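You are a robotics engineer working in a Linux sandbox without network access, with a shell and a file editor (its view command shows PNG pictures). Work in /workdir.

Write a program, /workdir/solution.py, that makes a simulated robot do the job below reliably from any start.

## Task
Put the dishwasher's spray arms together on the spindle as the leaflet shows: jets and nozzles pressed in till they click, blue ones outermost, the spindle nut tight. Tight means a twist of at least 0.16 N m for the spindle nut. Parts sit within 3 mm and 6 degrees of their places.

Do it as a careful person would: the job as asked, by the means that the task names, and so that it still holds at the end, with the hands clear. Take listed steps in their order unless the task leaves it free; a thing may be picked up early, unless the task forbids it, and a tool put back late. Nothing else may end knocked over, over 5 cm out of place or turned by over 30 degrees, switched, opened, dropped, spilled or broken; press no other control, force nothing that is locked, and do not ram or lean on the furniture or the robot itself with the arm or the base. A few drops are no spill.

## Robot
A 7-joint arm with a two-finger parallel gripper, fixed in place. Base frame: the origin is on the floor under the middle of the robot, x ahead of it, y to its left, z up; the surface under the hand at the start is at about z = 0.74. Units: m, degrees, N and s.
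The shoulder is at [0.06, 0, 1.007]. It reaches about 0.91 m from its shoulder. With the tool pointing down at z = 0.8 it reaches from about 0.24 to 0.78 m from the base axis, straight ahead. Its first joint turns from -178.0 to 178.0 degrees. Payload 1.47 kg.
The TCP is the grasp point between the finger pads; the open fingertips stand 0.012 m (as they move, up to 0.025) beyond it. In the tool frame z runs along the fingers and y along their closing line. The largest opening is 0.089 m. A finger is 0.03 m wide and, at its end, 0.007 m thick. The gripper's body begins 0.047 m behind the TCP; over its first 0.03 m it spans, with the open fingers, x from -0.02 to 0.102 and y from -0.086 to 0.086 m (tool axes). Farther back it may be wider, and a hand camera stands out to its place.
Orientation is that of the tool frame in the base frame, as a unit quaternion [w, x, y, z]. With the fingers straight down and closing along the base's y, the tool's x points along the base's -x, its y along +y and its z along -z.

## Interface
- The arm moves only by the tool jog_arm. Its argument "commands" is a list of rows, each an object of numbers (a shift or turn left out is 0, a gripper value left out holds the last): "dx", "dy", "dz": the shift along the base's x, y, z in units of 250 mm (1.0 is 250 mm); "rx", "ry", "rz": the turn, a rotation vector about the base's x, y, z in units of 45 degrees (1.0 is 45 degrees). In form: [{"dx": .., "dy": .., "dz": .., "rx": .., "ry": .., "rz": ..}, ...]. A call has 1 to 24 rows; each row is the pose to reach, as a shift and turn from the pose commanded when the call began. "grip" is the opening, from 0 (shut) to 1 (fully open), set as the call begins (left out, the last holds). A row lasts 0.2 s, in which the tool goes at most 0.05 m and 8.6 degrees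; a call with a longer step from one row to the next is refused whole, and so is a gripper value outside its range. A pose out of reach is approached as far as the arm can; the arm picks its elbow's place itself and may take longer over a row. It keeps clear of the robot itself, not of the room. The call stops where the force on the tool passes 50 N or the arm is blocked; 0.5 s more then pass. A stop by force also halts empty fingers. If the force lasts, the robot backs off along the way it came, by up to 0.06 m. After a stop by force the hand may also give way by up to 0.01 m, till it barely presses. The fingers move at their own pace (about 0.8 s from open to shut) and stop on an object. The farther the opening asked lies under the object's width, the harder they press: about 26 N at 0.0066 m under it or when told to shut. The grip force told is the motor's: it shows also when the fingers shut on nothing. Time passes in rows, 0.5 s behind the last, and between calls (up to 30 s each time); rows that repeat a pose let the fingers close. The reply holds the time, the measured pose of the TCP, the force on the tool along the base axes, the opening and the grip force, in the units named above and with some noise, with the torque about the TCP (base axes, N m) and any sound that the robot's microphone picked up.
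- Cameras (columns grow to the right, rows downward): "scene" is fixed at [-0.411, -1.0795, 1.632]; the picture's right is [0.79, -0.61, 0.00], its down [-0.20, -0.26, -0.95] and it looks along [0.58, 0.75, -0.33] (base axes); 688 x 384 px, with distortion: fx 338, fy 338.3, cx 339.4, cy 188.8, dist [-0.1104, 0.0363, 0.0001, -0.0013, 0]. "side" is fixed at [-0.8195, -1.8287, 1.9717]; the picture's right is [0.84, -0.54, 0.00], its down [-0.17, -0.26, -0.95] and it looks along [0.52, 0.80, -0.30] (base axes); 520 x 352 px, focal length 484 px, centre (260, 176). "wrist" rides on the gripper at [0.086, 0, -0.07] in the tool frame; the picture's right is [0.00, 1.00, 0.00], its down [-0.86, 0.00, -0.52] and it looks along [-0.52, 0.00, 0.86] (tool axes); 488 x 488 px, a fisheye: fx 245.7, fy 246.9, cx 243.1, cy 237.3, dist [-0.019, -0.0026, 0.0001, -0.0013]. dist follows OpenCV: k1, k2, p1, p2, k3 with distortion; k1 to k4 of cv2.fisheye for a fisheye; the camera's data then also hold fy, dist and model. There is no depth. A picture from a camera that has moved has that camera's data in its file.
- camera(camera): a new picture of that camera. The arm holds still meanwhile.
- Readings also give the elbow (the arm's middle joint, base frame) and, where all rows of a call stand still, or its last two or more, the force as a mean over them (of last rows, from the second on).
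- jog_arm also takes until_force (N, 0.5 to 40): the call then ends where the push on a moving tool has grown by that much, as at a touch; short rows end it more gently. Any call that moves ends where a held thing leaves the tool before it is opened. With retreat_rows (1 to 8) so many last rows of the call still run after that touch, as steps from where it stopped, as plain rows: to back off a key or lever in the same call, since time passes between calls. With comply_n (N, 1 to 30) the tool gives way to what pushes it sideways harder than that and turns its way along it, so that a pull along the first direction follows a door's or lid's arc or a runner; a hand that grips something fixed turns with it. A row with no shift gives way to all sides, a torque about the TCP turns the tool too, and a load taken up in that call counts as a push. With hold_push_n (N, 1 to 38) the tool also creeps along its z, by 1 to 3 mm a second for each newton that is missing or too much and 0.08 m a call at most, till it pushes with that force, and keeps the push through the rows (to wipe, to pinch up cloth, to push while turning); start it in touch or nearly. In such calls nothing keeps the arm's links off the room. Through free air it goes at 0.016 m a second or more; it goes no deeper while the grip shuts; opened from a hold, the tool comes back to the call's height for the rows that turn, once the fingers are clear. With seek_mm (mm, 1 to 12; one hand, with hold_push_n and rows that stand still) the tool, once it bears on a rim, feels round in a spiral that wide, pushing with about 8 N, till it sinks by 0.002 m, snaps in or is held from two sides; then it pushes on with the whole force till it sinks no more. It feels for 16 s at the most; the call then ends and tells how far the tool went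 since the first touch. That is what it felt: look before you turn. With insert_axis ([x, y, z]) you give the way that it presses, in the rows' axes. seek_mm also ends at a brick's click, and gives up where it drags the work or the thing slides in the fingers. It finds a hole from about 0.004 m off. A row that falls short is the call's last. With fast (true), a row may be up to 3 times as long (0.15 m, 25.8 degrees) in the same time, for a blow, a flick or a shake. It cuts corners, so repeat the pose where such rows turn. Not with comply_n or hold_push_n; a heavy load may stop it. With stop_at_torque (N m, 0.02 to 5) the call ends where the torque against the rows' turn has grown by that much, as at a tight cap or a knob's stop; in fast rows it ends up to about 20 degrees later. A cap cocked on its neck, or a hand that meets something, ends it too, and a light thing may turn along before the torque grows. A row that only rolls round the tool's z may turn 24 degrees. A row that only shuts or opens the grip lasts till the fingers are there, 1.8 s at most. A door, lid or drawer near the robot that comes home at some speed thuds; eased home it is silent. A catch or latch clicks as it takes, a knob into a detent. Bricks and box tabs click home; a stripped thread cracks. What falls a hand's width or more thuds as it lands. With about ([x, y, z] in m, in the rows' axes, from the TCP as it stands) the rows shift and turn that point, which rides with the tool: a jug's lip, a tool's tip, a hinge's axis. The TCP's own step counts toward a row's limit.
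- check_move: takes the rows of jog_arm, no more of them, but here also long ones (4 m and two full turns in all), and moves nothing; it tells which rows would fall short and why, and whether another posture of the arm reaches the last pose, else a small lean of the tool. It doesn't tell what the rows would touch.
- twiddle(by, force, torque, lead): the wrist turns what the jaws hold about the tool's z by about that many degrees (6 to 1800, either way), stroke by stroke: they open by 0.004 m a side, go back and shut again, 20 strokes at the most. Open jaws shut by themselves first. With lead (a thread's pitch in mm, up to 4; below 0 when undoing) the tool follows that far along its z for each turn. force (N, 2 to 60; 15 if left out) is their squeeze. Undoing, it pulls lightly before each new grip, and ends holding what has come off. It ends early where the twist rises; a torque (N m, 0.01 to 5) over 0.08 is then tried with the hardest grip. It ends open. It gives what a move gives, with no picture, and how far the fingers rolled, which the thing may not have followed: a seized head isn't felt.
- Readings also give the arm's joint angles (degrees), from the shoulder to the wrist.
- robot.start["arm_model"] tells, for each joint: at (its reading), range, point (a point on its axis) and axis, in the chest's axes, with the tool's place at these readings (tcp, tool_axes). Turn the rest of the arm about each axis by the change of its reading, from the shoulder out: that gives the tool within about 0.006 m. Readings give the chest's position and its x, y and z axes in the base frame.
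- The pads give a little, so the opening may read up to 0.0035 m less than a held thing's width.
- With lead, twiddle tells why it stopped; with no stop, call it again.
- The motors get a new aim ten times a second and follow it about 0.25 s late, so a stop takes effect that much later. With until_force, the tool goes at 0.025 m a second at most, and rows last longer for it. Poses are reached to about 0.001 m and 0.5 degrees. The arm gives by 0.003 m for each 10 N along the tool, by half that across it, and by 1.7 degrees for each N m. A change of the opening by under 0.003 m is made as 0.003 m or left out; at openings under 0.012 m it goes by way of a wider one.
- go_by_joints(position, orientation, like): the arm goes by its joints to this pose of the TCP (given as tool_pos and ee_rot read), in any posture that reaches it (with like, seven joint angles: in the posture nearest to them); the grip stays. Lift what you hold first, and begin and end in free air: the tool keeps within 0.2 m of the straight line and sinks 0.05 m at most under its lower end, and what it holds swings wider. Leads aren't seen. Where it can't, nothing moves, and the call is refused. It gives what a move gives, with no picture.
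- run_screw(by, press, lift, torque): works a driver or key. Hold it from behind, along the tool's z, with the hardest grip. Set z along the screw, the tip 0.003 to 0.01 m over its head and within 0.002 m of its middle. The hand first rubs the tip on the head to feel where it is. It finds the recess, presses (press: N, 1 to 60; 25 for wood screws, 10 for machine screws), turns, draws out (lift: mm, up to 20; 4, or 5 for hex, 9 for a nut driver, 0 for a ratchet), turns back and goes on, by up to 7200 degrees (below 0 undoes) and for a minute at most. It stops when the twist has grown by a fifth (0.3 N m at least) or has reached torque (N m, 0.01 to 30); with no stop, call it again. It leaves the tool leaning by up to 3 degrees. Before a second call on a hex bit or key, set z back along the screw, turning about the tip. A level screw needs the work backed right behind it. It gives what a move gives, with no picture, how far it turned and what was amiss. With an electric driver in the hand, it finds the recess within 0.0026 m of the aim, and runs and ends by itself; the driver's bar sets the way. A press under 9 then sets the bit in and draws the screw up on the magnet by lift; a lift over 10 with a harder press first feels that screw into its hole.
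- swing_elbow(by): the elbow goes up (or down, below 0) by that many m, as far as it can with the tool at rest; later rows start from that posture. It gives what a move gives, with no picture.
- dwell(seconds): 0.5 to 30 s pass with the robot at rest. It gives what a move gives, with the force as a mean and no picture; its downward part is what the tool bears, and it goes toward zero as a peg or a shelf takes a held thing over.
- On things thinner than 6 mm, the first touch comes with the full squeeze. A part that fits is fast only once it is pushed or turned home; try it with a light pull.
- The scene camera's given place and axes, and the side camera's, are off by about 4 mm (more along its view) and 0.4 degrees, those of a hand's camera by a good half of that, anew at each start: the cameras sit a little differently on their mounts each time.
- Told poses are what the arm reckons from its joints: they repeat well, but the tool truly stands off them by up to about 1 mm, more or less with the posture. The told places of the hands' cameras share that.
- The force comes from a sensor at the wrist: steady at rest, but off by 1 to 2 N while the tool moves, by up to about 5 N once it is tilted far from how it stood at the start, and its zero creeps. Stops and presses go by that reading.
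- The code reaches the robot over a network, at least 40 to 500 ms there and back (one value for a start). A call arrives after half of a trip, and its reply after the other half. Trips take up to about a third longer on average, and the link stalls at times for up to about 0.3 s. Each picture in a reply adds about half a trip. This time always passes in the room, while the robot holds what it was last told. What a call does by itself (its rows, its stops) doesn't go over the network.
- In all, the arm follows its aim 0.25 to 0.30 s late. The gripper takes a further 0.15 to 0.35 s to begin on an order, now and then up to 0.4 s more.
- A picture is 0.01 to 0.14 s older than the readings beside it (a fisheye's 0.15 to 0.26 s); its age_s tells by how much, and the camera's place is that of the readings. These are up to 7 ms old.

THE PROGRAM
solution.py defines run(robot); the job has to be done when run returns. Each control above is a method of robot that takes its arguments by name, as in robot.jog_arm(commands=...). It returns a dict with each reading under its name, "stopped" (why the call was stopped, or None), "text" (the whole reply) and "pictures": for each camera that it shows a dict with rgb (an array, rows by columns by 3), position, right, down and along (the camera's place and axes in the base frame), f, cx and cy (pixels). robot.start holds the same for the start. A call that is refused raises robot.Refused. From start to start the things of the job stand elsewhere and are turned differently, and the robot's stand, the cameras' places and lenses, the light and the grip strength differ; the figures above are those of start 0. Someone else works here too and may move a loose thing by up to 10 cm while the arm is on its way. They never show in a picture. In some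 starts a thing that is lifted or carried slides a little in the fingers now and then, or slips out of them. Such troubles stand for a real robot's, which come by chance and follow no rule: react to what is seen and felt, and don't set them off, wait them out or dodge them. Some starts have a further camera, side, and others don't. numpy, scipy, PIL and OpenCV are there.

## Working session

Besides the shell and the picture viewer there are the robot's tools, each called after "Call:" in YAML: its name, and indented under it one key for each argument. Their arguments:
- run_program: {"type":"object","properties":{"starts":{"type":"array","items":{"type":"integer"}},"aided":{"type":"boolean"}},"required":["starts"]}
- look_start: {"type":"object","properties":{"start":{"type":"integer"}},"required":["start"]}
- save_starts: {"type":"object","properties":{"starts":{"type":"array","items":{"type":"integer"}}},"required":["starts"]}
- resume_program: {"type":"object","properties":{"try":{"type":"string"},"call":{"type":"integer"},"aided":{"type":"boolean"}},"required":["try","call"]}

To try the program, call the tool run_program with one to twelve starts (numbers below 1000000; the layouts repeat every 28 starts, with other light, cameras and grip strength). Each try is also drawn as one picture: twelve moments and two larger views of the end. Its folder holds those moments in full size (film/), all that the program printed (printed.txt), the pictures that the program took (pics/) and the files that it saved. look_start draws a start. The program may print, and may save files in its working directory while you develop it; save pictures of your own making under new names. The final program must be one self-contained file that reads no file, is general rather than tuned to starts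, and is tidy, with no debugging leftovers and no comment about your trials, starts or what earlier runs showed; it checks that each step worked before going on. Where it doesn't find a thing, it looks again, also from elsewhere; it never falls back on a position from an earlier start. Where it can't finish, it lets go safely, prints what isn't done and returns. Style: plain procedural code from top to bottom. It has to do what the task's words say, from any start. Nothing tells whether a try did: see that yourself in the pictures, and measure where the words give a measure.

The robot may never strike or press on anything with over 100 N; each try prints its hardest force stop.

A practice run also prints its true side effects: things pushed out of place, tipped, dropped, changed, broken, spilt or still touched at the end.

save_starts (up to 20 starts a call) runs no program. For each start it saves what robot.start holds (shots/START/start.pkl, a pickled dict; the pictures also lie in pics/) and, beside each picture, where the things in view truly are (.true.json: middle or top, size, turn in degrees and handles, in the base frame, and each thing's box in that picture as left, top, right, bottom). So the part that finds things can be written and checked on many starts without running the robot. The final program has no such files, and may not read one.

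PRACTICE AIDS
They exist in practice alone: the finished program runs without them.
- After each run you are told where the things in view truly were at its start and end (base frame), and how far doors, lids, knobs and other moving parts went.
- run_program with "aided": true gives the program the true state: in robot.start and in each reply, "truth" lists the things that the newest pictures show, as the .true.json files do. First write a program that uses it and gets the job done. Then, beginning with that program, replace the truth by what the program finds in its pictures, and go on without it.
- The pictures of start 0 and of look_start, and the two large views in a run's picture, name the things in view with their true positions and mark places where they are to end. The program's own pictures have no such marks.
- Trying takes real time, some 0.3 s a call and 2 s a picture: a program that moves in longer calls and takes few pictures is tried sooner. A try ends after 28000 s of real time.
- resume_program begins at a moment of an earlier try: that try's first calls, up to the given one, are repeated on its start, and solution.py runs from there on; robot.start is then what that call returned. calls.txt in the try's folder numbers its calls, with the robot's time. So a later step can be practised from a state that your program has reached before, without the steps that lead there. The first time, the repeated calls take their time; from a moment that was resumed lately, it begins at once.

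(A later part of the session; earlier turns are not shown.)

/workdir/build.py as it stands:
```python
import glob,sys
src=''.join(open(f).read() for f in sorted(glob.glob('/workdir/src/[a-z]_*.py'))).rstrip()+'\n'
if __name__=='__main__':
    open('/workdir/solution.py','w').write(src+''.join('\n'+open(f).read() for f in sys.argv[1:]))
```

Call:
run_program:
  starts: [0,1,2,3,4,5,6,7,8,9,10,11]
  aided: true

```text
start 0: the program ran to its end; ended at 1338 s after 706 calls; force stops 0; side effects: none; picture: runs/023_start0/film.png
truly, at the start (base frame, m): bearing ring middle [0.459, -0.454, 0.745], turned 16.0 degrees; wide wash arm middle [0.519, -0.226, 0.752], turned -89.0 degrees; spacer sleeve middle [0.407, -0.228, 0.752], turned 156.0 degrees; narrow rinse arm middle [0.717, -0.284, 0.749], turned -93.0 degrees; blue drive jet middle [0.664, -0.11, 0.749], turned -27.0 degrees; grey wash jet middle [0.583, -0.058, 0.749], turned -177.0 degrees; grey wash jet middle [0.664, 0.171, 0.749], turned 47.0 degrees; grey wash jet middle [0.445, 0.002, 0.749], turned 37.0 degrees; grey wash jet middle [0.819, 0.11, 0.749], turned 9.0 degrees; brass rinse nozzle middle [0.623, -0.298, 0.747], turned -172.0 degrees; brass rinse nozzle middle [0.591, 0.185, 0.747], turned -63.0 degrees; brass rinse nozzle middle [0.578, -0.003, 0.747], turned 42.0 degrees; spindle nut middle [0.631, -0.366, 0.749], turned 73.0 degrees
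truly, at the end (base frame, m): bearing ring middle [0.65, -0.205, 0.78], turned 43.0 degrees; wide wash arm middle [0.65, -0.205, 0.797], turned -90.0 degrees; spacer sleeve middle [0.65, -0.205, 0.821], turned 170.0 degrees; narrow rinse arm middle [0.65, -0.205, 0.842], turned -120.0 degrees; blue drive jet middle [0.651, -0.055, 0.805], turned 69.0 degrees; grey wash jet middle [0.65, -0.105, 0.805], turned 171.0 degrees; grey wash jet middle [0.649, -0.255, 0.805], turned -157.0 degrees; grey wash jet middle [0.65, -0.155, 0.805], turned -180.0 degrees; grey wash jet middle [0.649, -0.305, 0.805], turned -134.0 degrees; blue drive jet middle [0.649, -0.355, 0.805], turned -147.0 degrees; brass rinse nozzle middle [0.62, -0.257, 0.849], turned 166.0 degrees; brass rinse nozzle middle [0.588, -0.313, 0.849], turned -143.0 degrees; brass rinse nozzle middle [0.713, -0.096, 0.849], turned 154.0 degrees; brass rinse nozzle middle [0.68, -0.153, 0.849], turned 152.0 degrees; spindle nut middle [0.65, -0.205, 0.861], turned 103.0 degrees; spray arm leaflet middle [0.907, -0.316, 0.873], turned -91.0 degrees
nozzle: the nozzle does not find its hole
nozzle: the nozzle does not find its hole
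nozzle: the nozzle does not find its hole

start 1: the program ran to its end; ended at 1072 s after 674 calls; force stops 0; side effects: none; picture: runs/023_start1/film.png
truly, at the start (base frame, m): bearing ring middle [0.615, -0.239, 0.745], turned 102.0 degrees; wide wash arm middle [0.554, -0.107, 0.752], turned -90.0 degrees; spacer sleeve middle [0.451, -0.312, 0.752], turned 120.0 degrees; narrow rinse arm middle [0.744, -0.064, 0.749], turned -91.0 degrees; grey wash jet middle [0.423, -0.158, 0.749], turned 38.0 degrees; grey wash jet middle [0.444, 0.153, 0.749], turned 21.0 degrees; grey wash jet middle [0.719, -0.115, 0.749], turned -14.0 degrees; grey wash jet middle [0.634, -0.027, 0.749], turned -162.0 degrees; blue drive jet middle [0.474, -0.127, 0.749], turned -88.0 degrees; brass rinse nozzle middle [0.7, 0.288, 0.747], turned 13.0 degrees; brass rinse nozzle middle [0.503, 0.078, 0.747], turned -175.0 degrees; brass rinse nozzle middle [0.632, 0.032, 0.747], turned 59.0 degrees; brass rinse nozzle middle [0.426, 0.074, 0.747], turned -83.0 degrees; spindle nut middle [0.727, -0.35, 0.749], turned 41.0 degrees
truly, at the end (base frame, m): bearing ring middle [0.65, -0.105, 0.78], turned 138.0 degrees; wide wash arm middle [0.65, -0.106, 0.797], turned -91.0 degrees; spacer sleeve middle [0.451, -0.312, 0.752], turned 120.0 degrees; narrow rinse arm middle [0.381, -0.365, 0.749], turned -90.0 degrees; grey wash jet middle [0.44, 0.154, 0.749], turned 120.0 degrees; blue drive jet middle [0.474, -0.127, 0.749], turned -88.0 degrees; brass rinse nozzle middle [0.503, 0.078, 0.747], turned -175.0 degrees; brass rinse nozzle middle [0.458, -0.003, 0.748], turned 150.0 degrees; brass rinse nozzle middle [0.426, 0.074, 0.747], turned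 -83.0 degrees; spindle nut middle [0.727, -0.35, 0.749], turned 41.0 degrees; lock collar middle [0.55, 0.465, 0.749], turned -90.0 degrees
grey jet: no grey jet could be taken
grey jet: no grey jet could be taken
grey jet: no grey jet could be taken
grey jet: no grey jet could be taken
grey jet: no grey jet could be taken

start 2: the program ran to its end; ended at 1205 s after 624 calls; force stops 0; side effects: none; picture: runs/023_start2/film.png
truly, at the start (base frame, m): bearing ring middle [0.609, -0.318, 0.745], turned 7.0 degrees; wide wash arm middle [0.525, -0.176, 0.752], turned 93.0 degrees; spacer sleeve middle [0.575, -0.412, 0.752], turned 128.0 degrees; narrow rinse arm middle [0.777, -0.149, 0.749], turned -85.0 degrees; blue drive jet middle [0.33, -0.102, 0.749], turned 102.0 degrees; grey wash jet middle [0.407, -0.008, 0.749], turned 81.0 degrees; grey wash jet middle [0.401, -0.073, 0.749], turned -145.0 degrees; grey wash jet middle [0.463, 0.067, 0.749], turned 47.0 degrees; grey wash jet middle [0.674, 0.188, 0.749], turned -139.0 degrees; blue drive jet middle [0.708, -0.124, 0.749], turned 125.0 degrees; brass rinse nozzle middle [0.615, -0.072, 0.747], turned -145.0 degrees; brass rinse nozzle middle [0.626, -0.123, 0.747], turned -1.0 degrees; brass rinse nozzle middle [0.704, -0.05, 0.747], turned -22.0 degrees; brass rinse nozzle middle [0.649, -0.054, 0.747], turned 84.0 degrees; spindle nut middle [0.752, -0.412, 0.749], turned -150.0 degrees
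truly, at the end (base frame, m): bearing ring middle [0.65, -0.205, 0.78], turned 34.0 degrees; wide wash arm middle [0.65, -0.205, 0.797], turned 89.0 degrees; spacer sleeve middle [0.65, -0.205, 0.821], turned 158.0 degrees; narrow rinse arm middle [0.65, -0.205, 0.842], turned -120.0 degrees; blue drive jet middle [0.653, -0.055, 0.805], turned 85.0 degrees; grey wash jet middle [0.649, -0.255, 0.805], turned -157.0 degrees; grey wash jet middle [0.652, -0.105, 0.805], turned -162.0 degrees; grey wash jet middle [0.651, -0.155, 0.805], turned -178.0 degrees; grey wash jet middle [0.648, -0.305, 0.805], turned -159.0 degrees; blue drive jet middle [0.648, -0.355, 0.805], turned -126.0 degrees; brass rinse nozzle middle [0.588, -0.313, 0.849], turned -152.0 degrees; brass rinse nozzle middle [0.62, -0.257, 0.849], turned 157.0 degrees; brass rinse nozzle middle [0.68, -0.153, 0.849], turned -176.0 degrees; brass rinse nozzle middle [0.713, -0.097, 0.849], turned 71.0 degrees; spindle nut middle [0.65, -0.205, 0.861], turned 163.0 degrees; spray arm leaflet middle [0.914, -0.205, 0.873], turned -90.0 degrees
nozzle: the nozzle is not in its hole
nozzle: the nozzle is not in its hole
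nozzle: the nozzle is not in its hole
nozzle: the nozzle is not in its hole

start 3: the program ran to its end; ended at 946 s after 566 calls; force stops 0; side effects: none; picture: runs/023_start3/film.png
truly, at the start (base frame, m): bearing ring middle [0.64, -0.033, 0.745], turned -98.0 degrees; wide wash arm middle [0.448, 0.355, 0.752], turned 94.0 degrees; spacer sleeve middle [0.7, -0.072, 0.752], turned 84.0 degrees; narrow rinse arm middle [0.771, 0.063, 0.749], turned 91.0 degrees; blue drive jet middle [0.479, 0.003, 0.749], turned 7.0 degrees; grey wash jet middle [0.678, 0.277, 0.749], turned 161.0 degrees; grey wash jet middle [0.512, 0.117, 0.749], turned -33.0 degrees; grey wash jet middle [0.691, -0.032, 0.749], turned -14.0 degrees; grey wash jet middle [0.585, 0.299, 0.749], turned 39.0 degrees; spindle nut middle [0.519, -0.125, 0.749], turned 28.0 degrees
truly, at the end (base frame, m): bearing ring middle [0.651, 0.095, 0.78], turned -49.0 degrees; wide wash arm middle [0.65, 0.095, 0.797], turned 89.0 degrees; spacer sleeve middle [0.7, -0.072, 0.752], turned 84.0 degrees; narrow rinse arm middle [0.771, 0.063, 0.749], turned 91.0 degrees; blue drive jet middle [0.479, 0.003, 0.749], turned 7.0 degrees; grey wash jet middle [0.678, 0.277, 0.749], turned 161.0 degrees; grey wash jet middle [0.651, 0.145, 0.805], turned 176.0 degrees; grey wash jet middle [0.5, -0.205, 0.749], turned 90.0 degrees; brass rinse nozzle middle [0.459, -0.064, 0.748], turned -120.0 degrees; spindle nut middle [0.519, -0.125, 0.749], turned 28.0 degrees; axle rod middle [0.504, -0.535, 0.757], turned -90.0 degrees; clear cover middle [0.707, -0.525, 0.755], turned -90.0 degrees
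grey jet: the hand met something on its way down to the grey jet
grey jet: no grey jet could be taken
grey jet: no grey jet could be taken
grey jet: no grey jet could be taken
grey jet: no grey jet could be taken

start 4: the program ran to its end; ended at 1298 s after 681 calls; force stops 0; side effects: none; picture: runs/023_start4/film.png
truly, at the start (base frame, m): bearing ring middle [0.795, -0.243, 0.745], turned -60.0 degrees; wide wash arm middle [0.517, -0.001, 0.752], turned 0.0 degrees; spacer sleeve middle [0.71, 0.095, 0.752], turned -91.0 degrees; narrow rinse arm middle [0.764, 0.04, 0.749], turned 85.0 degrees; blue drive jet middle [0.505, 0.178, 0.749], turned 15.0 degrees; grey wash jet middle [0.626, 0.437, 0.749], turned 61.0 degrees; grey wash jet middle [0.523, 0.122, 0.749], turned 96.0 degrees; grey wash jet middle [0.568, 0.068, 0.749], turned 171.0 degrees; grey wash jet middle [0.583, 0.197, 0.749], turned -8.0 degrees; blue drive jet middle [0.699, 0.201, 0.749], turned -12.0 degrees; brass rinse nozzle middle [0.487, 0.237, 0.747], turned -84.0 degrees; brass rinse nozzle middle [0.685, 0.049, 0.747], turned -92.0 degrees; brass rinse nozzle middle [0.648, 0.22, 0.747], turned 61.0 degrees; brass rinse nozzle middle [0.571, 0.135, 0.747], turned 99.0 degrees; spindle nut middle [0.615, -0.125, 0.749], turned 105.0 degrees
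truly, at the end (base frame, m): bearing ring middle [0.65, 0.095, 0.78], turned -8.0 degrees; wide wash arm middle [0.651, 0.095, 0.797], turned 92.0 degrees; narrow rinse arm middle [0.65, 0.094, 0.842], turned 60.0 degrees; blue drive jet middle [0.646, 0.245, 0.805], turned 127.0 degrees; grey wash jet middle [0.654, -0.005, 0.805], turned -168.0 degrees; grey wash jet middle [0.649, 0.145, 0.805], turned 151.0 degrees; grey wash jet middle [0.647, 0.195, 0.805], turned 133.0 degrees; grey wash jet middle [0.652, 0.045, 0.805], turned 160.0 degrees; blue drive jet middle [0.655, -0.055, 0.805], turned -122.0 degrees; brass rinse nozzle middle [0.62, 0.042, 0.849], turned 125.0 degrees; brass rinse nozzle middle [0.68, 0.146, 0.849], turned -179.0 degrees; brass rinse nozzle middle [0.712, 0.203, 0.849], turned -5.0 degrees; brass rinse nozzle middle [0.587, -0.014, 0.849], turned -101.0 degrees; spindle nut middle [0.65, 0.095, 0.861], turned 135.0 degrees; spray arm leaflet middle [0.914, 0.095, 0.873], turned -90.0 degrees
nozzle: the nozzle is not in its hole
nozzle: stopped in row 3: the held thing left the tool; the commanded pose is now the measured one
nozzle: the nozzle does not find its hole
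nozzle: the nozzle is not in its hole

start 5: the program ran to its end; ended at 1009 s after 545 calls; force stops 0; side effects: none; picture: runs/023_start5/film.png
truly, at the start (base frame, m): bearing ring middle [0.551, -0.264, 0.745], turned -126.0 degrees; wide wash arm middle [0.487, -0.146, 0.752], turned -14.0 degrees; spacer sleeve middle [0.4, -0.255, 0.752], turned -4.0 degrees; narrow rinse arm middle [0.749, -0.173, 0.749], turned 82.0 degrees; blue drive jet middle [0.717, 0.054, 0.749], turned 123.0 degrees; grey wash jet middle [0.549, -0.014, 0.749], turned 168.0 degrees; grey wash jet middle [0.576, 0.036, 0.749], turned -2.0 degrees; grey wash jet middle [0.794, 0.258, 0.749], turned 3.0 degrees; grey wash jet middle [0.632, -0.01, 0.749], turned 56.0 degrees; blue drive jet middle [0.874, 0.175, 0.749], turned 46.0 degrees; brass rinse nozzle middle [0.464, 0.169, 0.747], turned 154.0 degrees; brass rinse nozzle middle [0.599, 0.097, 0.747], turned 37.0 degrees; brass rinse nozzle middle [0.677, -0.037, 0.747], turned 47.0 degrees; brass rinse nozzle middle [0.647, 0.219, 0.747], turned -162.0 degrees; spindle nut middle [0.662, -0.296, 0.749], turned 178.0 degrees
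truly, at the end (base frame, m): bearing ring middle [0.65, -0.105, 0.78], turned -90.0 degrees; wide wash arm middle [0.65, -0.105, 0.797], turned 91.0 degrees; spacer sleeve middle [0.65, -0.105, 0.821], turned 33.0 degrees; narrow rinse arm middle [0.65, -0.105, 0.842], turned 60.0 degrees; blue drive jet middle [0.648, 0.045, 0.805], turned 94.0 degrees; grey wash jet middle [0.651, -0.155, 0.805], turned -171.0 degrees; grey wash jet middle [0.649, -0.005, 0.805], turned 89.0 degrees; grey wash jet middle [0.652, -0.205, 0.805], turned -163.0 degrees; grey wash jet middle [0.65, -0.055, 0.805], turned -149.0 degrees; blue drive jet middle [0.653, -0.255, 0.805], turned -110.0 degrees; brass rinse nozzle middle [0.68, -0.053, 0.849], turned 133.0 degrees; brass rinse nozzle middle [0.712, 0.004, 0.849], turned 75.0 degrees; brass rinse nozzle middle [0.621, -0.157, 0.849], turned 98.0 degrees; brass rinse nozzle middle [0.589, -0.214, 0.849], turned -46.0 degrees; spindle nut middle [0.65, -0.105, 0.861], turned -174.0 degrees; spray arm leaflet middle [0.917, -0.098, 0.873], turned -90.0 degrees
nozzle: the nozzle is not in its hole

start 6: the program ran to its end; ended at 947 s after 589 calls; force stops 0; side effects: none; picture: runs/023_start6/film.png
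truly, at the start (base frame, m): bearing ring middle [0.792, -0.043, 0.745], turned -18.0 degrees; wide wash arm middle [0.415, 0.111, 0.752], turned -112.0 degrees; spacer sleeve middle [0.683, -0.027, 0.752], turned 166.0 degrees; narrow rinse arm middle [0.728, 0.17, 0.749], turned -90.0 degrees; blue drive jet middle [0.425, 0.318, 0.749], turned 106.0 degrees; grey wash jet middle [0.628, 0.549, 0.749], turned 168.0 degrees; grey wash jet middle [0.371, 0.445, 0.749], turned -178.0 degrees; grey wash jet middle [0.568, 0.17, 0.749], turned 136.0 degrees; grey wash jet middle [0.645, 0.305, 0.749], turned -177.0 degrees; blue drive jet middle [0.507, 0.515, 0.749], turned -112.0 degrees; brass rinse nozzle middle [0.572, 0.371, 0.747], turned 97.0 degrees; brass rinse nozzle middle [0.548, 0.263, 0.747], turned -164.0 degrees; brass rinse nozzle middle [0.613, 0.384, 0.747], turned 87.0 degrees; brass rinse nozzle middle [0.567, 0.557, 0.747], turned -50.0 degrees; spindle nut middle [0.578, 0.098, 0.749], turned 126.0 degrees
truly, at the end (base frame, m): bearing ring middle [0.651, 0.195, 0.78], turned 60.0 degrees; wide wash arm middle [0.65, 0.195, 0.797], turned -88.0 degrees; spacer sleeve middle [0.65, 0.195, 0.821], turned -163.0 degrees; narrow rinse arm middle [0.651, 0.195, 0.842], turned -108.0 degrees; blue drive jet middle [0.646, 0.345, 0.805], turned 147.0 degrees; grey wash jet middle [0.653, 0.095, 0.805], turned -168.0 degrees; grey wash jet middle [0.651, 0.145, 0.805], turned 165.0 degrees; grey wash jet middle [0.647, 0.295, 0.805], turned 146.0 degrees; blue drive jet middle [0.654, 0.045, 0.805], turned -85.0 degrees; brass rinse nozzle middle [0.689, 0.314, 0.849], turned 146.0 degrees; brass rinse nozzle middle [0.632, 0.138, 0.849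], turned -169.0 degrees; brass rinse nozzle middle [0.631, 0.062, 0.748], turned -103.0 degrees; brass rinse nozzle middle [0.669, 0.252, 0.849], turned -178.0 degrees; spindle nut middle [0.5, 0.015, 0.749], turned 126.0 degrees; spray arm leaflet middle [0.903, 0.229, 0.873], turned -88.0 degrees
nozzle: the hand met something on its way down to the nozzle
nozzle: the hand met something on its way down to the nozzle
nozzle: the hand met something on its way down to the nozzle
nozzle: the hand met something on its way down to the nozzle
nozzle: the nozzle does not click

start 7: the program ran to its end; ended at 1268 s after 634 calls; force stops 0; side effects: none; picture: runs/023_start7/film.png
truly, at the start (base frame, m): bearing ring middle [0.705, -0.278, 0.745], turned 98.0 degrees; wide wash arm middle [0.603, -0.186, 0.752], turned -92.0 degrees; spacer sleeve middle [0.562, -0.409, 0.752], turned -74.0 degrees; narrow rinse arm middle [0.81, -0.155, 0.749], turned -90.0 degrees; blue drive jet middle [0.516, 0.212, 0.749], turned 160.0 degrees; grey wash jet middle [0.695, 0.193, 0.749], turned -45.0 degrees; grey wash jet middle [0.703, -0.021, 0.749], turned 165.0 degrees; grey wash jet middle [0.897, 0.095, 0.749], turned 6.0 degrees; grey wash jet middle [0.676, -0.065, 0.749], turned -133.0 degrees; blue drive jet middle [0.693, -0.224, 0.749], turned -36.0 degrees; brass rinse nozzle middle [0.702, 0.238, 0.747], turned 139.0 degrees; brass rinse nozzle middle [0.535, 0.088, 0.747], turned 40.0 degrees; brass rinse nozzle middle [0.517, -0.084, 0.747], turned -120.0 degrees; spindle nut middle [0.48, -0.176, 0.749], turned 86.0 degrees; red knob middle [0.6, 0.335, 0.754], turned -90.0 degrees; lock collar middle [0.6, 0.415, 0.749], turned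 -90.0 degrees
truly, at the end (base frame, m): wide wash arm middle [0.7, -0.155, 0.797], turned -92.0 degrees; narrow rinse arm middle [0.7, -0.155, 0.842], turned -120.0 degrees; blue drive jet middle [0.704, -0.006, 0.805], turned 104.0 degrees; grey wash jet middle [0.703, -0.055, 0.805], turned -156.0 degrees; grey wash jet middle [0.701, -0.105, 0.805], turned -134.0 degrees; grey wash jet middle [0.697, -0.255, 0.805], turned -175.0 degrees; grey wash jet middle [0.698, -0.205, 0.805], turned -167.0 degrees; blue drive jet middle [0.696, -0.305, 0.805], turned -123.0 degrees; brass rinse nozzle middle [0.638, -0.263, 0.849], turned -127.0 degrees; brass rinse nozzle middle [0.764, -0.047, 0.849], turned -157.0 degrees; brass rinse nozzle middle [0.731, -0.103, 0.849], turned 141.0 degrees; brass rinse nozzle middle [0.67, -0.207, 0.849], turned 134.0 degrees; spindle nut middle [0.7, -0.155, 0.861], turned 90.0 degrees; spray arm leaflet middle [0.953, -0.207, 0.873], turned -87.0 degrees
wide arm: the nozzle is no longer where it was
nozzle: the nozzle does not find its hole
nozzle: the nozzle is not in its hole
nozzle: the nozzle is not in its hole

start 8: the program ran to its end; ended at 676 s after 340 calls; force stops 1, the hardest at 52 N; side effects: sa wash is still touched; sa jet5 is still touched; picture: runs/023_start8/film.png
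truly, at the start (base frame, m): bearing ring middle [0.67, -0.242, 0.745], turned -67.0 degrees; wide wash arm middle [0.446, 0.014, 0.752], turned 81.0 degrees; spacer sleeve middle [0.544, -0.006, 0.752], turned -76.0 degrees; narrow rinse arm middle [0.694, 0.015, 0.749], turned 80.0 degrees; blue drive jet middle [0.628, 0.213, 0.749], turned 144.0 degrees; grey wash jet middle [0.444, 0.325, 0.749], turned -135.0 degrees; grey wash jet middle [0.574, 0.155, 0.749], turned -6.0 degrees; grey wash jet middle [0.527, 0.133, 0.749], turned -170.0 degrees; grey wash jet middle [0.765, 0.476, 0.749], turned 166.0 degrees; blue drive jet middle [0.545, 0.249, 0.749], turned -5.0 degrees; brass rinse nozzle middle [0.454, 0.25, 0.747], turned 41.0 degrees; brass rinse nozzle middle [0.506, 0.513, 0.747], turned -43.0 degrees; brass rinse nozzle middle [0.569, 0.088, 0.747], turned -36.0 degrees; spindle nut middle [0.579, -0.081, 0.749], turned 24.0 degrees
truly, at the end (base frame, m): bearing ring middle [0.65, 0.094, 0.78], turned -19.0 degrees; wide wash arm middle [0.65, 0.095, 0.798], turned 15.0 degrees; spacer sleeve middle [0.544, -0.006, 0.752], turned -76.0 degrees; narrow rinse arm middle [0.5, -0.224, 0.749], turned 30.0 degrees; blue drive jet middle [0.794, 0.134, 0.818], turned 35.0 degrees; grey wash jet middle [0.601, 0.082, 0.802], turned 95.0 degrees; grey wash jet middle [0.553, 0.068, 0.798], turned 91.0 degrees; grey wash jet middle [0.697, 0.108, 0.81], turned 86.0 degrees; grey wash jet middle [0.746, 0.121, 0.814], turned 130.0 degrees; blue drive jet middle [0.502, 0.076, 0.8], turned -16.0 degrees; brass rinse nozzle middle [0.454, 0.25, 0.747], turned 41.0 degrees; brass rinse nozzle middle [0.376, 0.357, 0.748], turned 150.0 degrees;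 brass rinse nozzle middle [0.506, 0.513, 0.747], turned -43.0 degrees; spindle nut middle [0.579, -0.081, 0.749], turned 24.0 degrees; spray arm leaflet middle [0.898, 0.068, 0.873], turned -98.0 degrees
blue jet: the blue jet is no longer where it was
blue jet: the held thing left the tool; the commanded pose is now the measured one
blue jet: stopped in row 15: the force on the tool passed its limit at 52 N (the readings are from after the stop); the commanded pose is now the measured one
blue jet: the arm fell short of its aim
blue jet: the arm fell short of its aim
blue jet: the arm fell short of its aim

start 9: the program ran to its end; ended at 1323 s after 695 calls; force stops 0; side effects: none; picture: runs/023_start9/film.png
truly, at the start (base frame, m): bearing ring middle [0.615, -0.245, 0.745], turned -171.0 degrees; wide wash arm middle [0.52, -0.249, 0.752], turned -94.0 degrees; spacer sleeve middle [0.577, -0.482, 0.752], turned 136.0 degrees; narrow rinse arm middle [0.728, -0.167, 0.749], turned -111.0 degrees; blue drive jet middle [0.769, 0.059, 0.749], turned 64.0 degrees; grey wash jet middle [0.414, 0.109, 0.749], turned 29.0 degrees; grey wash jet middle [0.81, 0.136, 0.749], turned -40.0 degrees; grey wash jet middle [0.409, 0.038, 0.749], turned 51.0 degrees; grey wash jet middle [0.594, -0.016, 0.749], turned -99.0 degrees; blue drive jet middle [0.662, 0.317, 0.749], turned -141.0 degrees; brass rinse nozzle middle [0.692, 0.257, 0.747], turned 175.0 degrees; brass rinse nozzle middle [0.576, 0.058, 0.747], turned 16.0 degrees; spindle nut middle [0.66, -0.405, 0.749], turned 13.0 degrees; red knob middle [0.55, 0.385, 0.754], turned -90.0 degrees; lock collar middle [0.55, 0.465, 0.749], turned -90.0 degrees; portion ring middle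 [0.64, 0.385, 0.746], turned -90.0 degrees
truly, at the end (base frame, m): bearing ring middle [0.651, -0.105, 0.78], turned -134.0 degrees; wide wash arm middle [0.65, -0.105, 0.797], turned -92.0 degrees; spacer sleeve middle [0.65, -0.105, 0.821], turned 172.0 degrees; narrow rinse arm middle [0.65, -0.105, 0.842], turned -120.0 degrees; blue drive jet middle [0.646, -0.255, 0.805], turned -127.0 degrees; grey wash jet middle [0.652, -0.055, 0.805], turned -172.0 degrees; grey wash jet middle [0.648, -0.205, 0.805], turned -169.0 degrees; grey wash jet middle [0.649, -0.155, 0.805], turned -173.0 degrees; grey wash jet middle [0.653, -0.005, 0.805], turned 148.0 degrees; blue drive jet middle [0.654, 0.045, 0.805], turned -170.0 degrees; brass rinse nozzle middle [0.588, -0.213, 0.849], turned -90.0 degrees; brass rinse nozzle middle [0.713, 0.004, 0.849], turned 73.0 degrees; brass rinse nozzle middle [0.68, -0.053, 0.849], turned 168.0 degrees; brass rinse nozzle middle [0.62, -0.157, 0.849], turned 152.0 degrees; spindle nut middle [0.65, -0.105, 0.861], turned 51.0 degrees; spray arm leaflet middle [0.914, -0.105, 0.873], turned -90.0 degrees
nozzle: the nozzle does not find its hole
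nozzle: the nozzle does not find its hole
nozzle: the nozzle is not in its hole
nozzle: the nozzle is not in its hole

start 10: the program ran to its end; ended at 1148 s after 489 calls; force stops 0; side effects: none; picture: runs/023_start10/film.png
truly, at the start (base frame, m): bearing ring middle [0.664, -0.273, 0.745], turned 11.0 degrees; wide wash arm middle [0.532, -0.011, 0.752], turned -89.0 degrees; spacer sleeve middle [0.81, -0.323, 0.752], turned -163.0 degrees; narrow rinse arm middle [0.702, -0.064, 0.749], turned 57.0 degrees; blue drive jet middle [0.582, 0.199, 0.749], turned 173.0 degrees; grey wash jet middle [0.623, 0.368, 0.749], turned -123.0 degrees; grey wash jet middle [0.745, 0.121, 0.749], turned -72.0 degrees; grey wash jet middle [0.631, 0.114, 0.749], turned -132.0 degrees; grey wash jet middle [0.478, 0.294, 0.749], turned 108.0 degrees; blue drive jet middle [0.469, -0.03, 0.749], turned -90.0 degrees; brass rinse nozzle middle [0.686, 0.159, 0.747], turned -168.0 degrees; brass rinse nozzle middle [0.541, 0.398, 0.747], turned 28.0 degrees; brass rinse nozzle middle [0.42, 0.08, 0.747], turned -169.0 degrees; brass rinse nozzle middle [0.425, 0.18, 0.747], turned 101.0 degrees; spindle nut middle [0.58, -0.294, 0.749], turned 73.0 degrees
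truly, at the end (base frame, m): wide wash arm middle [0.65, -0.005, 0.797], turned -91.0 degrees; narrow rinse arm middle [0.65, -0.005, 0.842], turned 62.0 degrees; blue drive jet middle [0.649, -0.155, 0.805], turned -93.0 degrees; grey wash jet middle [0.652, 0.095, 0.805], turned 173.0 degrees; grey wash jet middle [0.649, -0.105, 0.805], turned -145.0 degrees; grey wash jet middle [0.65, -0.055, 0.805], turned -171.0 degrees; grey wash jet middle [0.651, 0.045, 0.805], turned 153.0 degrees; blue drive jet middle [0.652, 0.145, 0.805], turned 102.0 degrees; brass rinse nozzle middle [0.678, 0.049, 0.849], turned 131.0 degrees; brass rinse nozzle middle [0.592, -0.115, 0.848], turned -90.0 degrees; brass rinse nozzle middle [0.708, 0.106, 0.849], turned 132.0 degrees; brass rinse nozzle middle [0.622, -0.058, 0.849], turned 132.0 degrees; spindle nut middle [0.65, -0.005, 0.861], turned 105.0 degrees; spray arm leaflet middle [0.914, -0.005, 0.873], turned -90.0 degrees
nozzle: the nozzle is not in its hole

start 11: the program ran to its end; ended at 986 s after 510 calls; force stops 0; side effects: none; picture: runs/023_start11/film.png
truly, at the start (base frame, m): bearing ring middle [0.643, -0.282, 0.745], turned 67.0 degrees; wide wash arm middle [0.535, -0.005, 0.752], turned -90.0 degrees; spacer sleeve middle [0.693, -0.126, 0.752], turned 47.0 degrees; narrow rinse arm middle [0.747, -0.018, 0.749], turned -88.0 degrees; blue drive jet middle [0.65, 0.235, 0.758], turned -127.0 degrees; grey wash jet middle [0.806, 0.326, 0.749], turned -113.0 degrees; grey wash jet middle [0.455, 0.005, 0.749], turned -51.0 degrees; grey wash jet middle [0.585, 0.144, 0.749], turned -165.0 degrees; grey wash jet middle [0.476, 0.222, 0.749], turned 153.0 degrees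; blue drive jet middle [0.678, 0.165, 0.749], turned 91.0 degrees; brass rinse nozzle middle [0.436, 0.353, 0.747], turned 109.0 degrees; brass rinse nozzle middle [0.614, 0.091, 0.747], turned -84.0 degrees; brass rinse nozzle middle [0.518, 0.33, 0.747], turned -163.0 degrees; brass rinse nozzle middle [0.659, 0.103, 0.747], turned 153.0 degrees; spindle nut middle [0.364, -0.163, 0.749], turned -113.0 degrees; red knob middle [0.55, 0.485, 0.754], turned -90.0 degrees
truly, at the end (base frame, m): bearing ring middle [0.65, -0.005, 0.78], turned 112.0 degrees; wide wash arm middle [0.65, -0.005, 0.797], turned -91.0 degrees; spacer sleeve middle [0.65, -0.005, 0.821], turned 59.0 degrees; narrow rinse arm middle [0.65, -0.005, 0.842], turned -119.0 degrees; blue drive jet middle [0.652, 0.145, 0.805], turned -130.0 degrees; grey wash jet middle [0.648, -0.105, 0.805], turned -122.0 degrees; grey wash jet middle [0.649, -0.055, 0.805], turned -158.0 degrees; grey wash jet middle [0.652, 0.095, 0.805], turned 171.0 degrees; grey wash jet middle [0.651, 0.045, 0.805], turned -163.0 degrees; blue drive jet middle [0.647, -0.155, 0.805], turned -90.0 degrees; brass rinse nozzle middle [0.68, 0.047, 0.849], turned 139.0 degrees; brass rinse nozzle middle [0.621, -0.057, 0.849], turned 160.0 degrees; brass rinse nozzle middle [0.589, -0.114, 0.849], turned -117.0 degrees; brass rinse nozzle middle [0.712, 0.104, 0.849], turned 161.0 degrees; spindle nut middle [0.65, -0.005, 0.861], turned -82.0 degrees; spray arm leaflet middle [0.891, -0.002, 0.873], turned -89.0 degrees
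nozzle: the nozzle does not find its hole
```

```bash
cd /workdir && cat > tmp/lg.sh <<'E'
#!/bin/bash
# usage: lg.sh RUN from to [width]
awk -v a=$2 -v b=$3 '/^[0-9]+ /{n=$1+0} n>=a&&n<=b' /workdir/runs/$1/log.txt | sed 's/stopped in row \([0-9]*\): touch.*/touch \1/; s/until_force/uf/' | cut -c1-${4:-170}
E
chmod +x tmp/lg.sh; grep -n -E "PRINT|STEP|TAKE|changed|no room|beside|REFUSED" runs/023_start1/log.txt | cut -c1-170 | sed -n 1,400p | awk 'NR>30' | head -70
```

```text
281:    beside 0.64 [0.34 0.19 0.99] 0.91
291:    TAKE grey jet [440.29 154.7  749.44] axis [-0.87 -0.5  -0.02] tool [ 0.  0. -1.] total 0.34 False
299:    beside 0.64 [ 0.05 -0.03  0.23] 1.60
309:    TAKE grey jet [439.67 155.17 748.87] axis [-0.87 -0.5  -0.01] tool [ 0.  0. -1.] total 0.41 False
317:    beside 0.62 [-0.02 -0.11 -0.29] 1.27
327:    TAKE grey jet [440.39 154.62 748.65] axis [-0.87 -0.49  0.01] tool [ 0.  0. -1.] total 0.20 False
334:    beside 0.63 [0.16 0.1  0.39] 0.99
344:    TAKE grey jet [440.2  154.94 749.27] axis [-0.87 -0.49 -0.01] tool [ 0.  0. -1.] total 0.26 False
352:    beside 0.67 [-0.16 -0.08 -0.35] 0.76
362:    PRINT grey jet: no grey jet could be taken
395:    STEP ('grey jet', 'wide arm', array([-0.1 ,  0.  ,  0.02]))
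396:    TAKE grey jet [440.83 154.67 748.89] axis [-0.87 -0.5  -0.01] tool [ 0.  0. -1.] total 0.34 False
403:    beside 0.60 [-0.01  0.16  0.3 ] 0.78
413:    TAKE grey jet [439.98 154.61 748.83] axis [-0.87 -0.49 -0.01] tool [ 0.  0. -1.] total 0.31 False
420:    beside 0.61 [-0.04  0.14  0.21] 1.25
430:    TAKE grey jet [440.6  154.84 749.24] axis [-0.87 -0.5  -0.02] tool [ 0.  0. -1.] total 0.33 False
438:    beside 0.62 [-0.2  -0.13 -0.45] 0.62
448:    TAKE grey jet [440.09 154.08 748.53] axis [-0.87 -0.5   0.01] tool [ 0.  0. -1.] total 0.43 False
456:    beside 0.64 [0.1  0.06 0.31] 0.17
466:    TAKE grey jet [440.5  154.57 749.22] axis [-0.87 -0.49 -0.01] tool [ 0.  0. -1.] total 0.31 False
474:    beside 0.61 [-0.   -0.05 -0.07] 0.23
484:    TAKE grey jet [439.78 154.9  748.71] axis [-0.87 -0.49 -0.  ] tool [ 0.  0. -1.] total 0.28 False
491:    beside 0.60 [-0.28 -0.21 -0.68] 0.59
501:    PRINT grey jet: no grey jet could be taken
538:    STEP ('grey jet', 'wide arm', array([-0.1 ,  0.  ,  0.02]))
539:    TAKE grey jet [440.98 154.59 749.27] axis [-0.86 -0.51 -0.01] tool [ 0.  0. -1.] total 0.17 False
547:    beside 0.62 [-0.02 -0.02  0.  ] 0.40
557:    TAKE grey jet [440.71 154.3  748.74] axis [-0.87 -0.49 -0.01] tool [ 0.  0. -1.] total 0.24 False
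564:    beside 0.64 [-0.43 -0.13 -0.88] 1.13
574:    TAKE grey jet [439.99 154.8  748.  ] axis [-0.87 -0.49  0.01] tool [ 0.  0. -1.] total 0.29 False
581:    beside 0.56 [-0.33 -0.21 -0.7 ] 0.80
591:    TAKE grey jet [440.33 155.04 748.53] axis [-0.87 -0.49  0.  ] tool [ 0.  0. -1.] total 0.17 False
598:    beside 0.70 [-0.13 -0.28 -0.42] 1.72
608:    TAKE grey jet [440.32 154.66 748.42] axis [-0.87 -0.49 -0.01] tool [ 0.  0. -1.] total 0.26 False
615:    beside 0.65 [-0.05 -0.06 -0.08] 0.18
625:    TAKE grey jet [440.23 154.96 748.49] axis [-0.87 -0.49 -0.01] tool [ 0.  0. -1.] total 0.30 False
632:    beside 0.67 [-0.2  -0.1  -0.42] 0.81
642:    PRINT grey jet: no grey jet could be taken
675:    STEP ('grey jet', 'wide arm', array([-0.1 ,  0.  ,  0.02]))
676:    TAKE grey jet [440.39 154.72 749.09] axis [-0.86 -0.51 -0.01] tool [ 0.  0. -1.] total 0.18 False
683:    beside 0.61 [-0.16  0.07 -0.24] 1.43
693:    TAKE grey jet [439.88 154.6  748.52] axis [-0.87 -0.49  0.  ] tool [ 0.  0. -1.] total 0.26 False
700:    beside 0.58 [-0.25 -0.09 -0.43] 0.81
710:    TAKE grey jet [440.09 155.31 748.27] axis [-0.87 -0.5  -0.01] tool [ 0.  0. -1.] total 0.37 False
717:    beside 0.65 [-0.43 -0.3  -1.08] 1.77
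727:    TAKE grey jet [440.09 155.   747.8 ] axis [-0.87 -0.5   0.03] tool [ 0.  0. -1.] total 0.39 False
734:    beside 0.58 [0.12 0.1  0.44] 0.53
744:    TAKE grey jet [440.45 155.4  749.18] axis [-0.87 -0.5  -0.02] tool [ 0.  0. -1.] total 0.30 False
752:    beside 0.58 [-0.29 -0.2  -0.62] 0.36
762:    TAKE grey jet [439.71 155.12 748.35] axis [-0.87 -0.49  0.  ] tool [ 0.  0. -1.] total 0.25 False
770:    beside 0.66 [0.03 0.1  0.26] 0.45
780:    PRINT grey jet: no grey jet could be taken
817:    STEP ('grey jet', 'wide arm', array([-0.1 ,  0.  ,  0.02]))
818:    TAKE grey jet [439.99 154.67 749.3 ] axis [-0.86 -0.51  0.  ] tool [ 0.  0. -1.] total 0.18 False
826:    beside 0.63 [-0.07  0.01 -0.02] 1.47
836:    TAKE grey jet [440.1  154.56 748.72] axis [-0.87 -0.5  -0.  ] tool [ 0.  0. -1.] total 0.32 False
843:    beside 0.65 [-0.09 -0.04 -0.13] 0.56
853:    TAKE grey jet [440.61 154.72 748.56] axis [-0.87 -0.5  -0.  ] tool [ 0.  0. -1.] total 0.29 False
861:    beside 0.67 [-0.26 -0.1  -0.49] 0.40
871:    TAKE grey jet [439.98 154.92 748.41] axis [-0.87 -0.49 -0.  ] tool [ 0.  0. -1.] total 0.30 False
878:    beside 0.65 [-0.08 -0.35 -0.24] 0.52
888:    TAKE grey jet [440.05 154.27 748.66] axis [-0.87 -0.49 -0.  ] tool [ 0.  0. -1.] total 0.24 False
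895:    beside 0.60 [0.06 0.05 0.23] 0.82
905:    TAKE grey jet [440.02 155.03 749.01] axis [-0.87 -0.5  -0.01] tool [ 0.  0. -1.] total 0.31 False
913:    beside 0.63 [-0.05 -0.02 -0.05] 0.36
923:    PRINT grey jet: no grey jet could be taken
```

```bash
cd /workdir && sed -n 245,300p runs/023_start1/log.txt | cut -c1-190
```

```text
172 317s line<press_in<run  [633.8   2.1 836.5] e[0.2 0.7 0.1] F[-0.9, 0.2, -0.7] w17.6  
173 320s line<press_in<run {'until_force': 8} [634.7   1.4 817.8] e[ 1.1 -0.  11.2] F[-1.0, 1.1, 1.9] w17.6 stopped in row 10: touch; the commanded pose now lies on the row's line, as far al
    high 3.22
174 323s line<press_in<run {'until_force': 21} [637.    0.9 815.8] e[ 2.3 -0.5 38. ] F[-0.8, 0.4, 2.1] w17.6 stopped in row 11: touch; the commanded pose now lies on the row's line, as far a
175 324s line<press_in<run  [632.9  -0.7 820.6] e[-0.3 -0.4 -0.7] F[-0.4, 0.0, 0.8] w17.6  
176 326s grip<let_go<press_in  [632.7  -0.8 819.8] e[-0.5 -0.5 -1.5] F[-1.1, 0.2, -0.6] w25.3  
177 327s line<press_in<run  [632.6  -0.2 849.6] e[-0.6  0.1 -1.7] F[-0.7, 0.3, -0.9] w25.3  
    STEP ('grey jet', 'wide arm', array([-0.1 ,  0.  ,  0.02]))
    TAKE grey jet [444.17 152.3  748.91] axis [-0.93 -0.36 -0.02] tool [ 0.  0. -1.] total 0.18 False
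178 329s grip<take<move_aside  [632.6  -0.2 849.6] e[-0.6  0.1 -1.7] F[-0.9, 0.4, -1.0] w32.3  
179 331s line<travel<take  [632.2   0.1 938.8] e[-0.4  0.3 -1.2] F[-1.0, 0.1, -0.4] w32.3  
180 333s by_joints<travel<take  [553.3 -19.3 849.3] e[-0.2 -0.2 -0.5] F[-0.5, 0.4, -0.5] w32.3   q[ 74.  28. -59. 136. -81.  39. -65.]
181 336s by_joints<travel<take  [439.9 151.2 860.1] e[0.  0.5 0.1] F[0.4, 0.1, -0.3] w32.3   q[ 70.  -3. -48. 139.  -3.  44.   4.]
182 337s line<travel<take  [440.2 150.3 826.4] e[ 0.3 -0.4  0.4] F[0.0, 0.1, -0.3] w32.3  
183 PIC look<take<move_aside cpu 51
184 339s line<take<move_aside  [440.8 150.9 800.6] e[ 0.3 -0.5 -0.4] F[0.0, 0.1, -0.2] w32.3  
185 341s line<take<move_aside {'until_force': 5} [440.4 150.8 765.8] e[-0.1 -0.6 -0.2] F[0.0, 0.2, -0.2] w32.3  
186 PIC look<take<move_aside cpu 51
    beside 0.49 [ 0.05 -0.    0.14] 0.41
187 343s grip<take<move_aside  [440.3 150.8 765.8] e[-0.2 -0.6 -0.2] F[-0.2, 0.2, -0.4] w17.6  
188 344s line<take<move_aside  [440.5 151.1 796.1] e[ 0.  -0.3  0.1] F[0.1, 0.0, -0.2] w17.6  
189 347s by_joints<travel<lay_down  [435.9 152.4 800.7] e[ 0.2  0.2 -0.1] F[0.1, 0.0, -0.5] w17.6   q[ 27.   5.  -5. 142.   1.  33.  -9.]
190 PIC look<lay_down<move_aside cpu 52
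    held grey jet [0.64 0.2  0.12 0.15 0.08 0.03 0.06] [-0.01 -0.16 -0.01] [0.   0.02 0.35] at [ 7.   -0.16 16.69] [-100.     -0.62    0.48]
    true-est (tool) [-0.1  0.1 -0. ] tilt true 90 est 90.1
191 350s line<lay_down<move_aside {'until_force': 5} [436.4 152.2 765.8] e[0.7 0.  2. ] F[0.4, 0.2, 0.8] w17.6 stopped in row 11: touch; the commanded pose now lies on the row's line, as far
192 352s grip<let_go<lay_down  [436.4 152.2 765.8] e[0. 0. 0.] F[0.4, 0.0, -0.1] w29.3  
193 353s line<lay_down<move_aside  [435.9 151.6 805.5] e[-0.5 -0.6 -0.3] F[-0.1, -0.1, -0.3] w29.3  
    TAKE grey jet [440.6  154.88 749.1 ] axis [-0.87 -0.5  -0.  ] tool [ 0.  0. -1.] total 0.40 False
194 356s grip<take<move_aside  [435.9 151.7 805.3] e[-0.5 -0.5 -0.5] F[0.1, 0.0, -0.4] w32.3  
195 357s line<travel<take  [435.8 151.5 860.4] e[-0.1 -0.2  0.4] F[0.2, 0.3, 0.0] w32.3  
196 358s by_joints<travel<take  [436.6 152.1 825.4] e[-0.  -0.5 -0.6] F[0.0, 0.0, 0.1] w32.3   q[ 50.   2. -28. 141.   2.  38. -10.]
197 PIC look<take<move_aside cpu 54
198 360s line<take<move_aside  [434.9 155.3 800.7] e[-0.3  0.3 -0.3] F[0.0, -0.3, -0.3] w32.3  
199 363s line<take<move_aside {'until_force': 5} [435.4 155.2 766.2] e[0.2 0.2 0.2] F[0.0, 0.0, 0.1] w32.3  
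200 PIC look<take<move_aside cpu 54
    beside 0.64 [0.34 0.19 0.99] 0.91
201 365s grip<take<move_aside  [435.3 155.3 766.3] e[0.1 0.3 0.3] F[-0.2, -0.2, 0.0] w17.6  
202 366s line<take<move_aside  [435.1 154.5 795.9] e[-0.1 -0.5 -0.1] F[-0.2, -0.2, -0.4] w17.6  
203 368s by_joints<travel<lay_down  [435.6 152.2 800.5] e[-0.3 -0.2 -0.2] F[0.2, -0.1, -0.4] w17.6   q[ 34.   5. -12. 142.   2.  32.  -9.]
204 PIC look<lay_down<move_aside cpu 54
    held grey jet [ 0.58  0.43  0.12  0.01  0.08  0.07 -0.01] [-0.21 -0.12 -0.18] [-0.    0.16 -0.05] at [ 6.5  -0.12 16.21] [-99.97   0.09   2.4 ]
    true-est (tool) [-0.7  0.2  0.2] tilt true 90 est 91.4
205 371s line<lay_down<move_aside {'until_force': 5} [436.4 152.4 765.7] e[ 0.5 -0.   2. ] F[-0.2, -0.2, 0.7] w17.6 stopped in row 11: touch; the commanded pose now lies on the row's line, a
206 373s grip<let_go<lay_down  [436.4 152.4 765.7] e[0. 0. 0.] F[-0.1, -0.3, 0.0] w29.3  
207 374s line<lay_down<move_aside  [436.2 152.3 805.9] e[-0.2 -0.1  0.2] F[0.2, 0.0, -0.2] w29.3  
    TAKE grey jet [440.29 154.7  749.44] axis [-0.87 -0.5  -0.02] tool [ 0.  0. -1.] total 0.34 False
208 376s grip<take<move_aside  [436.  152.3 805.4] e[-0.4 -0.1 -0.3] F[0.1, 0.0, 0.1] w32.3  
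209 378s line<travel<take  [435.5 151.9 859.4] e[-0.5 -0.4 -0.6] F[-0.2, -0.2, -0.6] w32.3  
210 379s by_joints<travel<take  [436.2 152.4 826.3] e[-0.1  0.   0.3] F[-0.2, 0.0, -0.3] w32.3   q[ 34.   2. -11. 141.   0.  38.  -8.]
211 PIC look<take<move_aside cpu 56
212 381s line<take<move_aside  [436. 151. 801.] e[-0.3 -0.3  0. ] F[-0.1, -0.5, 0.0] w32.3  
213 383s line<take<move_aside {'until_force': 5} [435.9 151.8 765.6] e[-0.4  0.5 -0.4] F[-0.1, 0.1, 0.1] w32.3  
214 PIC look<take<move_aside cpu 56
    beside 0.64 [ 0.05 -0.03  0.23] 1.60
215 385s grip<take<move_aside  [436.7 151.1 765.8] e[ 0.4 -0.2 -0.2] F[0.2, 0.0, -0.1] w17.6  
```

```bash
cd /workdir && cat tmp/m2.py tmp/lib.py; grep -n -E "PRINT|STEP|TAKE|changed|no room|beside|REFUSED" runs/023_start3/log.txt | cut -c1-170 | head -60
```

```text
import sys,glob,pickle,cv2,numpy as np
run=sorted(glob.glob(f'/workdir/runs/{sys.argv[1]}*'))[-1]; x,y,s=map(int,sys.argv[2].split(',')); out=int(sys.argv[3]); cols=int(sys.argv[4]); ims=[]
for n in sys.argv[5:]:
    im=pickle.load(open(f'{run}/p{n}.pkl','rb'))['pictures']['wrist']['rgb']
    im=cv2.resize(np.ascontiguousarray(im[y:y+s,x:x+s,::-1]),(out,out),interpolation=cv2.INTER_CUBIC); cv2.putText(im,n,(5,18),0,0.6,(0,0,255),2); ims.append(im)
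while len(ims)%cols: ims.append(ims[0]*0)
cv2.imwrite('/workdir/tmp/a.png',np.vstack([np.hstack(ims[r:r+cols]) for r in range(0,len(ims),cols)]))
import sys,pickle,glob,time; sys.path.insert(0,'/workdir')
import build
exec(build.src)
np.set_printoptions(precision=2,suppress=True,linewidth=200)
def note(*a): print('   ',*['%.2f'%x if isinstance(x,float) else x for x in a])
def pic(run,n):
    run=sorted(glob.glob(f'/workdir/runs/{run}*'))[-1]
    d=pickle.load(open(f'{run}/p{n}.pkl','rb')); WORLD.clear(); WORLD.update(d['world']); WORLD['truth']=d.get('truth')
    return make_view(d['pictures']['wrist'],pose()[0],WORLD['now']['width'])
46:    STEP ('ring', None, None)
47:    TAKE ring [641.25 -33.38 745.18] axis [0. 0. 1.] tool [ 0.62  0.   -0.79] total 3.62 False
54:    beside 0.84 [-0.04 -0.15  0.32] 0.00
71:    STEP ('wide arm', None, None)
72:    TAKE nozzle [717.73 265.09 747.52] axis [ 0.06 -1.    0.01] tool [ 0. -0. -1.] total 0.51 False
80:    beside 0.88 [ 0.02 -0.14  0.42] 0.52
92:    TAKE nozzle [703.65 164.32 747.47] axis [ 0.86 -0.51 -0.04] tool [ 0. -0. -1.] total 0.02 False
100:    beside 0.85 [ 0.03 -0.37  0.54] 0.26
112:    TAKE nozzle [704.18 222.55 747.4 ] axis [ 0.05  1.   -0.01] tool [ 0.  0. -1.] total 0.02 False
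120:    beside 0.85 [0.15 0.59 1.12] 0.34
131:    TAKE grey jet [691.73 -32.17 748.97] axis [-0.97  0.24 -0.01] tool [-0. -0. -1.] total 0.00 False
139:    beside 0.82 [-0.34  0.28 -0.45] 0.79
150:    TAKE wide arm [448.68 355.51 739.79] axis [0. 0. 1.] tool [ 0.03 -0.42 -0.91] total 1.07 False
160:    beside 0.87 [-0.14 -0.2  -0.04] 0.00
178:    STEP ('grey jet', 'wide arm', array([0.05, 0.  , 0.02]))
179:    TAKE grey jet [513.35 117.85 748.93] axis [-0.83  0.55 -0.01] tool [ 0.07 -0.05 -1.  ] total 2.63 False
187:    beside 0.67 [-0.43  0.32  0.81] 1.13
207:    STEP ('grey jet', 'wide arm', array([-0.05,  0.  ,  0.02]))
208:    TAKE grey jet [ 499.86 -204.77  748.34] axis [-1.    0.   -0.01] tool [ 0.09 -0.   -1.  ] total 3.61 False
217:    beside 0.43 [ 0.   -0.06  0.06] 0.44
220:    TAKE grey jet [586.47 300.29 749.01] axis [-0.78 -0.62 -0.02] tool [ 0.    0.14 -0.99] total 10.27 False
227:    PRINT grey jet: the hand met something on its way down to the grey jet
263:    STEP ('grey jet', 'wide arm', array([-0.05,  0.  ,  0.02]))
264:    TAKE grey jet [ 500.   -202.18  748.87] axis [-1.    0.01 -0.  ] tool [-0.  0. -1.] total 0.74 False
271:    beside 0.63 [ 0.54 -0.08 -0.98] 0.51
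281:    TAKE grey jet [ 500.29 -204.92  748.08] axis [-1.   -0.   -0.03] tool [-0. -0. -1.] total 0.71 False
288:    beside 0.67 [-0.4   0.08  0.77] 0.75
298:    TAKE grey jet [ 500.22 -204.73  749.53] axis [-1.   -0.   -0.02] tool [-0. -0. -1.] total 0.70 False
306:    beside 0.66 [ 0.11 -0.23 -0.1 ] 0.39
316:    TAKE grey jet [ 500.1  -205.19  748.58] axis [-1.   -0.   -0.03] tool [-0. -0. -1.] total 0.70 False
323:    beside 0.58 [ 0.14 -0.   -0.17] 0.40
333:    TAKE grey jet [ 499.92 -204.99  748.59] axis [-1.   -0.   -0.02] tool [-0. -0. -1.] total 0.70 False
340:    beside 0.70 [ 0.07 -0.1  -0.12] 0.20
350:    TAKE grey jet [ 500.37 -205.13  748.78] axis [-1.    0.   -0.02] tool [-0.  0. -1.] total 0.71 False
357:    beside 0.62 [ 0.09  0.02 -0.12] 0.52
367:    PRINT grey jet: no grey jet could be taken
405:    STEP ('grey jet', 'wide arm', array([-0.05,  0.  ,  0.02]))
406:    TAKE grey jet [ 500.   -205.84  748.92] axis [-1.    0.   -0.02] tool [-0.  0. -1.] total 0.71 False
413:    beside 0.62 [ 0.26  0.05 -0.44] 0.64
423:    TAKE grey jet [ 500.38 -205.15  748.55] axis [-1.   -0.   -0.03] tool [-0. -0. -1.] total 0.69 False
430:    beside 0.69 [ 0.28  0.08 -0.53] 0.30
440:    TAKE grey jet [ 500.57 -204.77  748.55] axis [-1.   -0.01 -0.02] tool [-0. -0. -1.] total 0.69 False
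447:    beside 0.65 [ 0.13  0.06 -0.24] 0.14
457:    TAKE grey jet [ 499.92 -205.25  748.28] axis [-1.   -0.   -0.03] tool [-0. -0. -1.] total 0.70 False
464:    beside 0.63 [ 0.09 -0.01 -0.13] 0.16
474:    TAKE grey jet [ 500.43 -204.88  748.68] axis [-1.   -0.01 -0.02] tool [-0. -0. -1.] total 0.69 False
481:    beside 0.64 [-0.17  0.09  0.32] 0.17
491:    TAKE grey jet [ 500.28 -204.81  749.19] axis [-1.   -0.   -0.02] tool [-0. -0. -1.] total 0.70 False
499:    beside 0.66 [-0.09  0.08  0.26] 0.17
509:    PRINT grey jet: no grey jet could be taken
543:    STEP ('grey jet', 'wide arm', array([-0.05,  0.  ,  0.02]))
544:    TAKE grey jet [ 500.95 -205.01  748.99] axis [-1.    0.02  0.01] tool [-0.  0. -1.] total 0.76 False
551:    beside 0.60 [-0.11  0.05  0.24] 0.45
561:    TAKE grey jet [ 500.19 -205.21  748.89] axis [-1.   -0.   -0.02] tool [-0. -0. -1.] total 0.70 False
569:    beside 0.65 [ 0.36 -0.08 -0.53] 0.82
579:    TAKE grey jet [ 500.68 -205.18  748.25] axis [-1.   -0.01 -0.03] tool [-0. -0. -1.] total 0.67 False
586:    beside 0.64 [ 0.3  -0.19 -0.6 ] 0.29
596:    TAKE grey jet [ 500.47 -205.39  748.49] axis [-1.   -0.01 -0.03] tool [-0. -0. -1.] total 0.69 False
603:    beside 0.66 [ 0.22 -0.14 -0.39] 0.16
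613:    TAKE grey jet [ 500.23 -205.25  748.5 ] axis [-1.   -0.01 -0.03] tool [-0. -0. -1.] total 0.69 False
```

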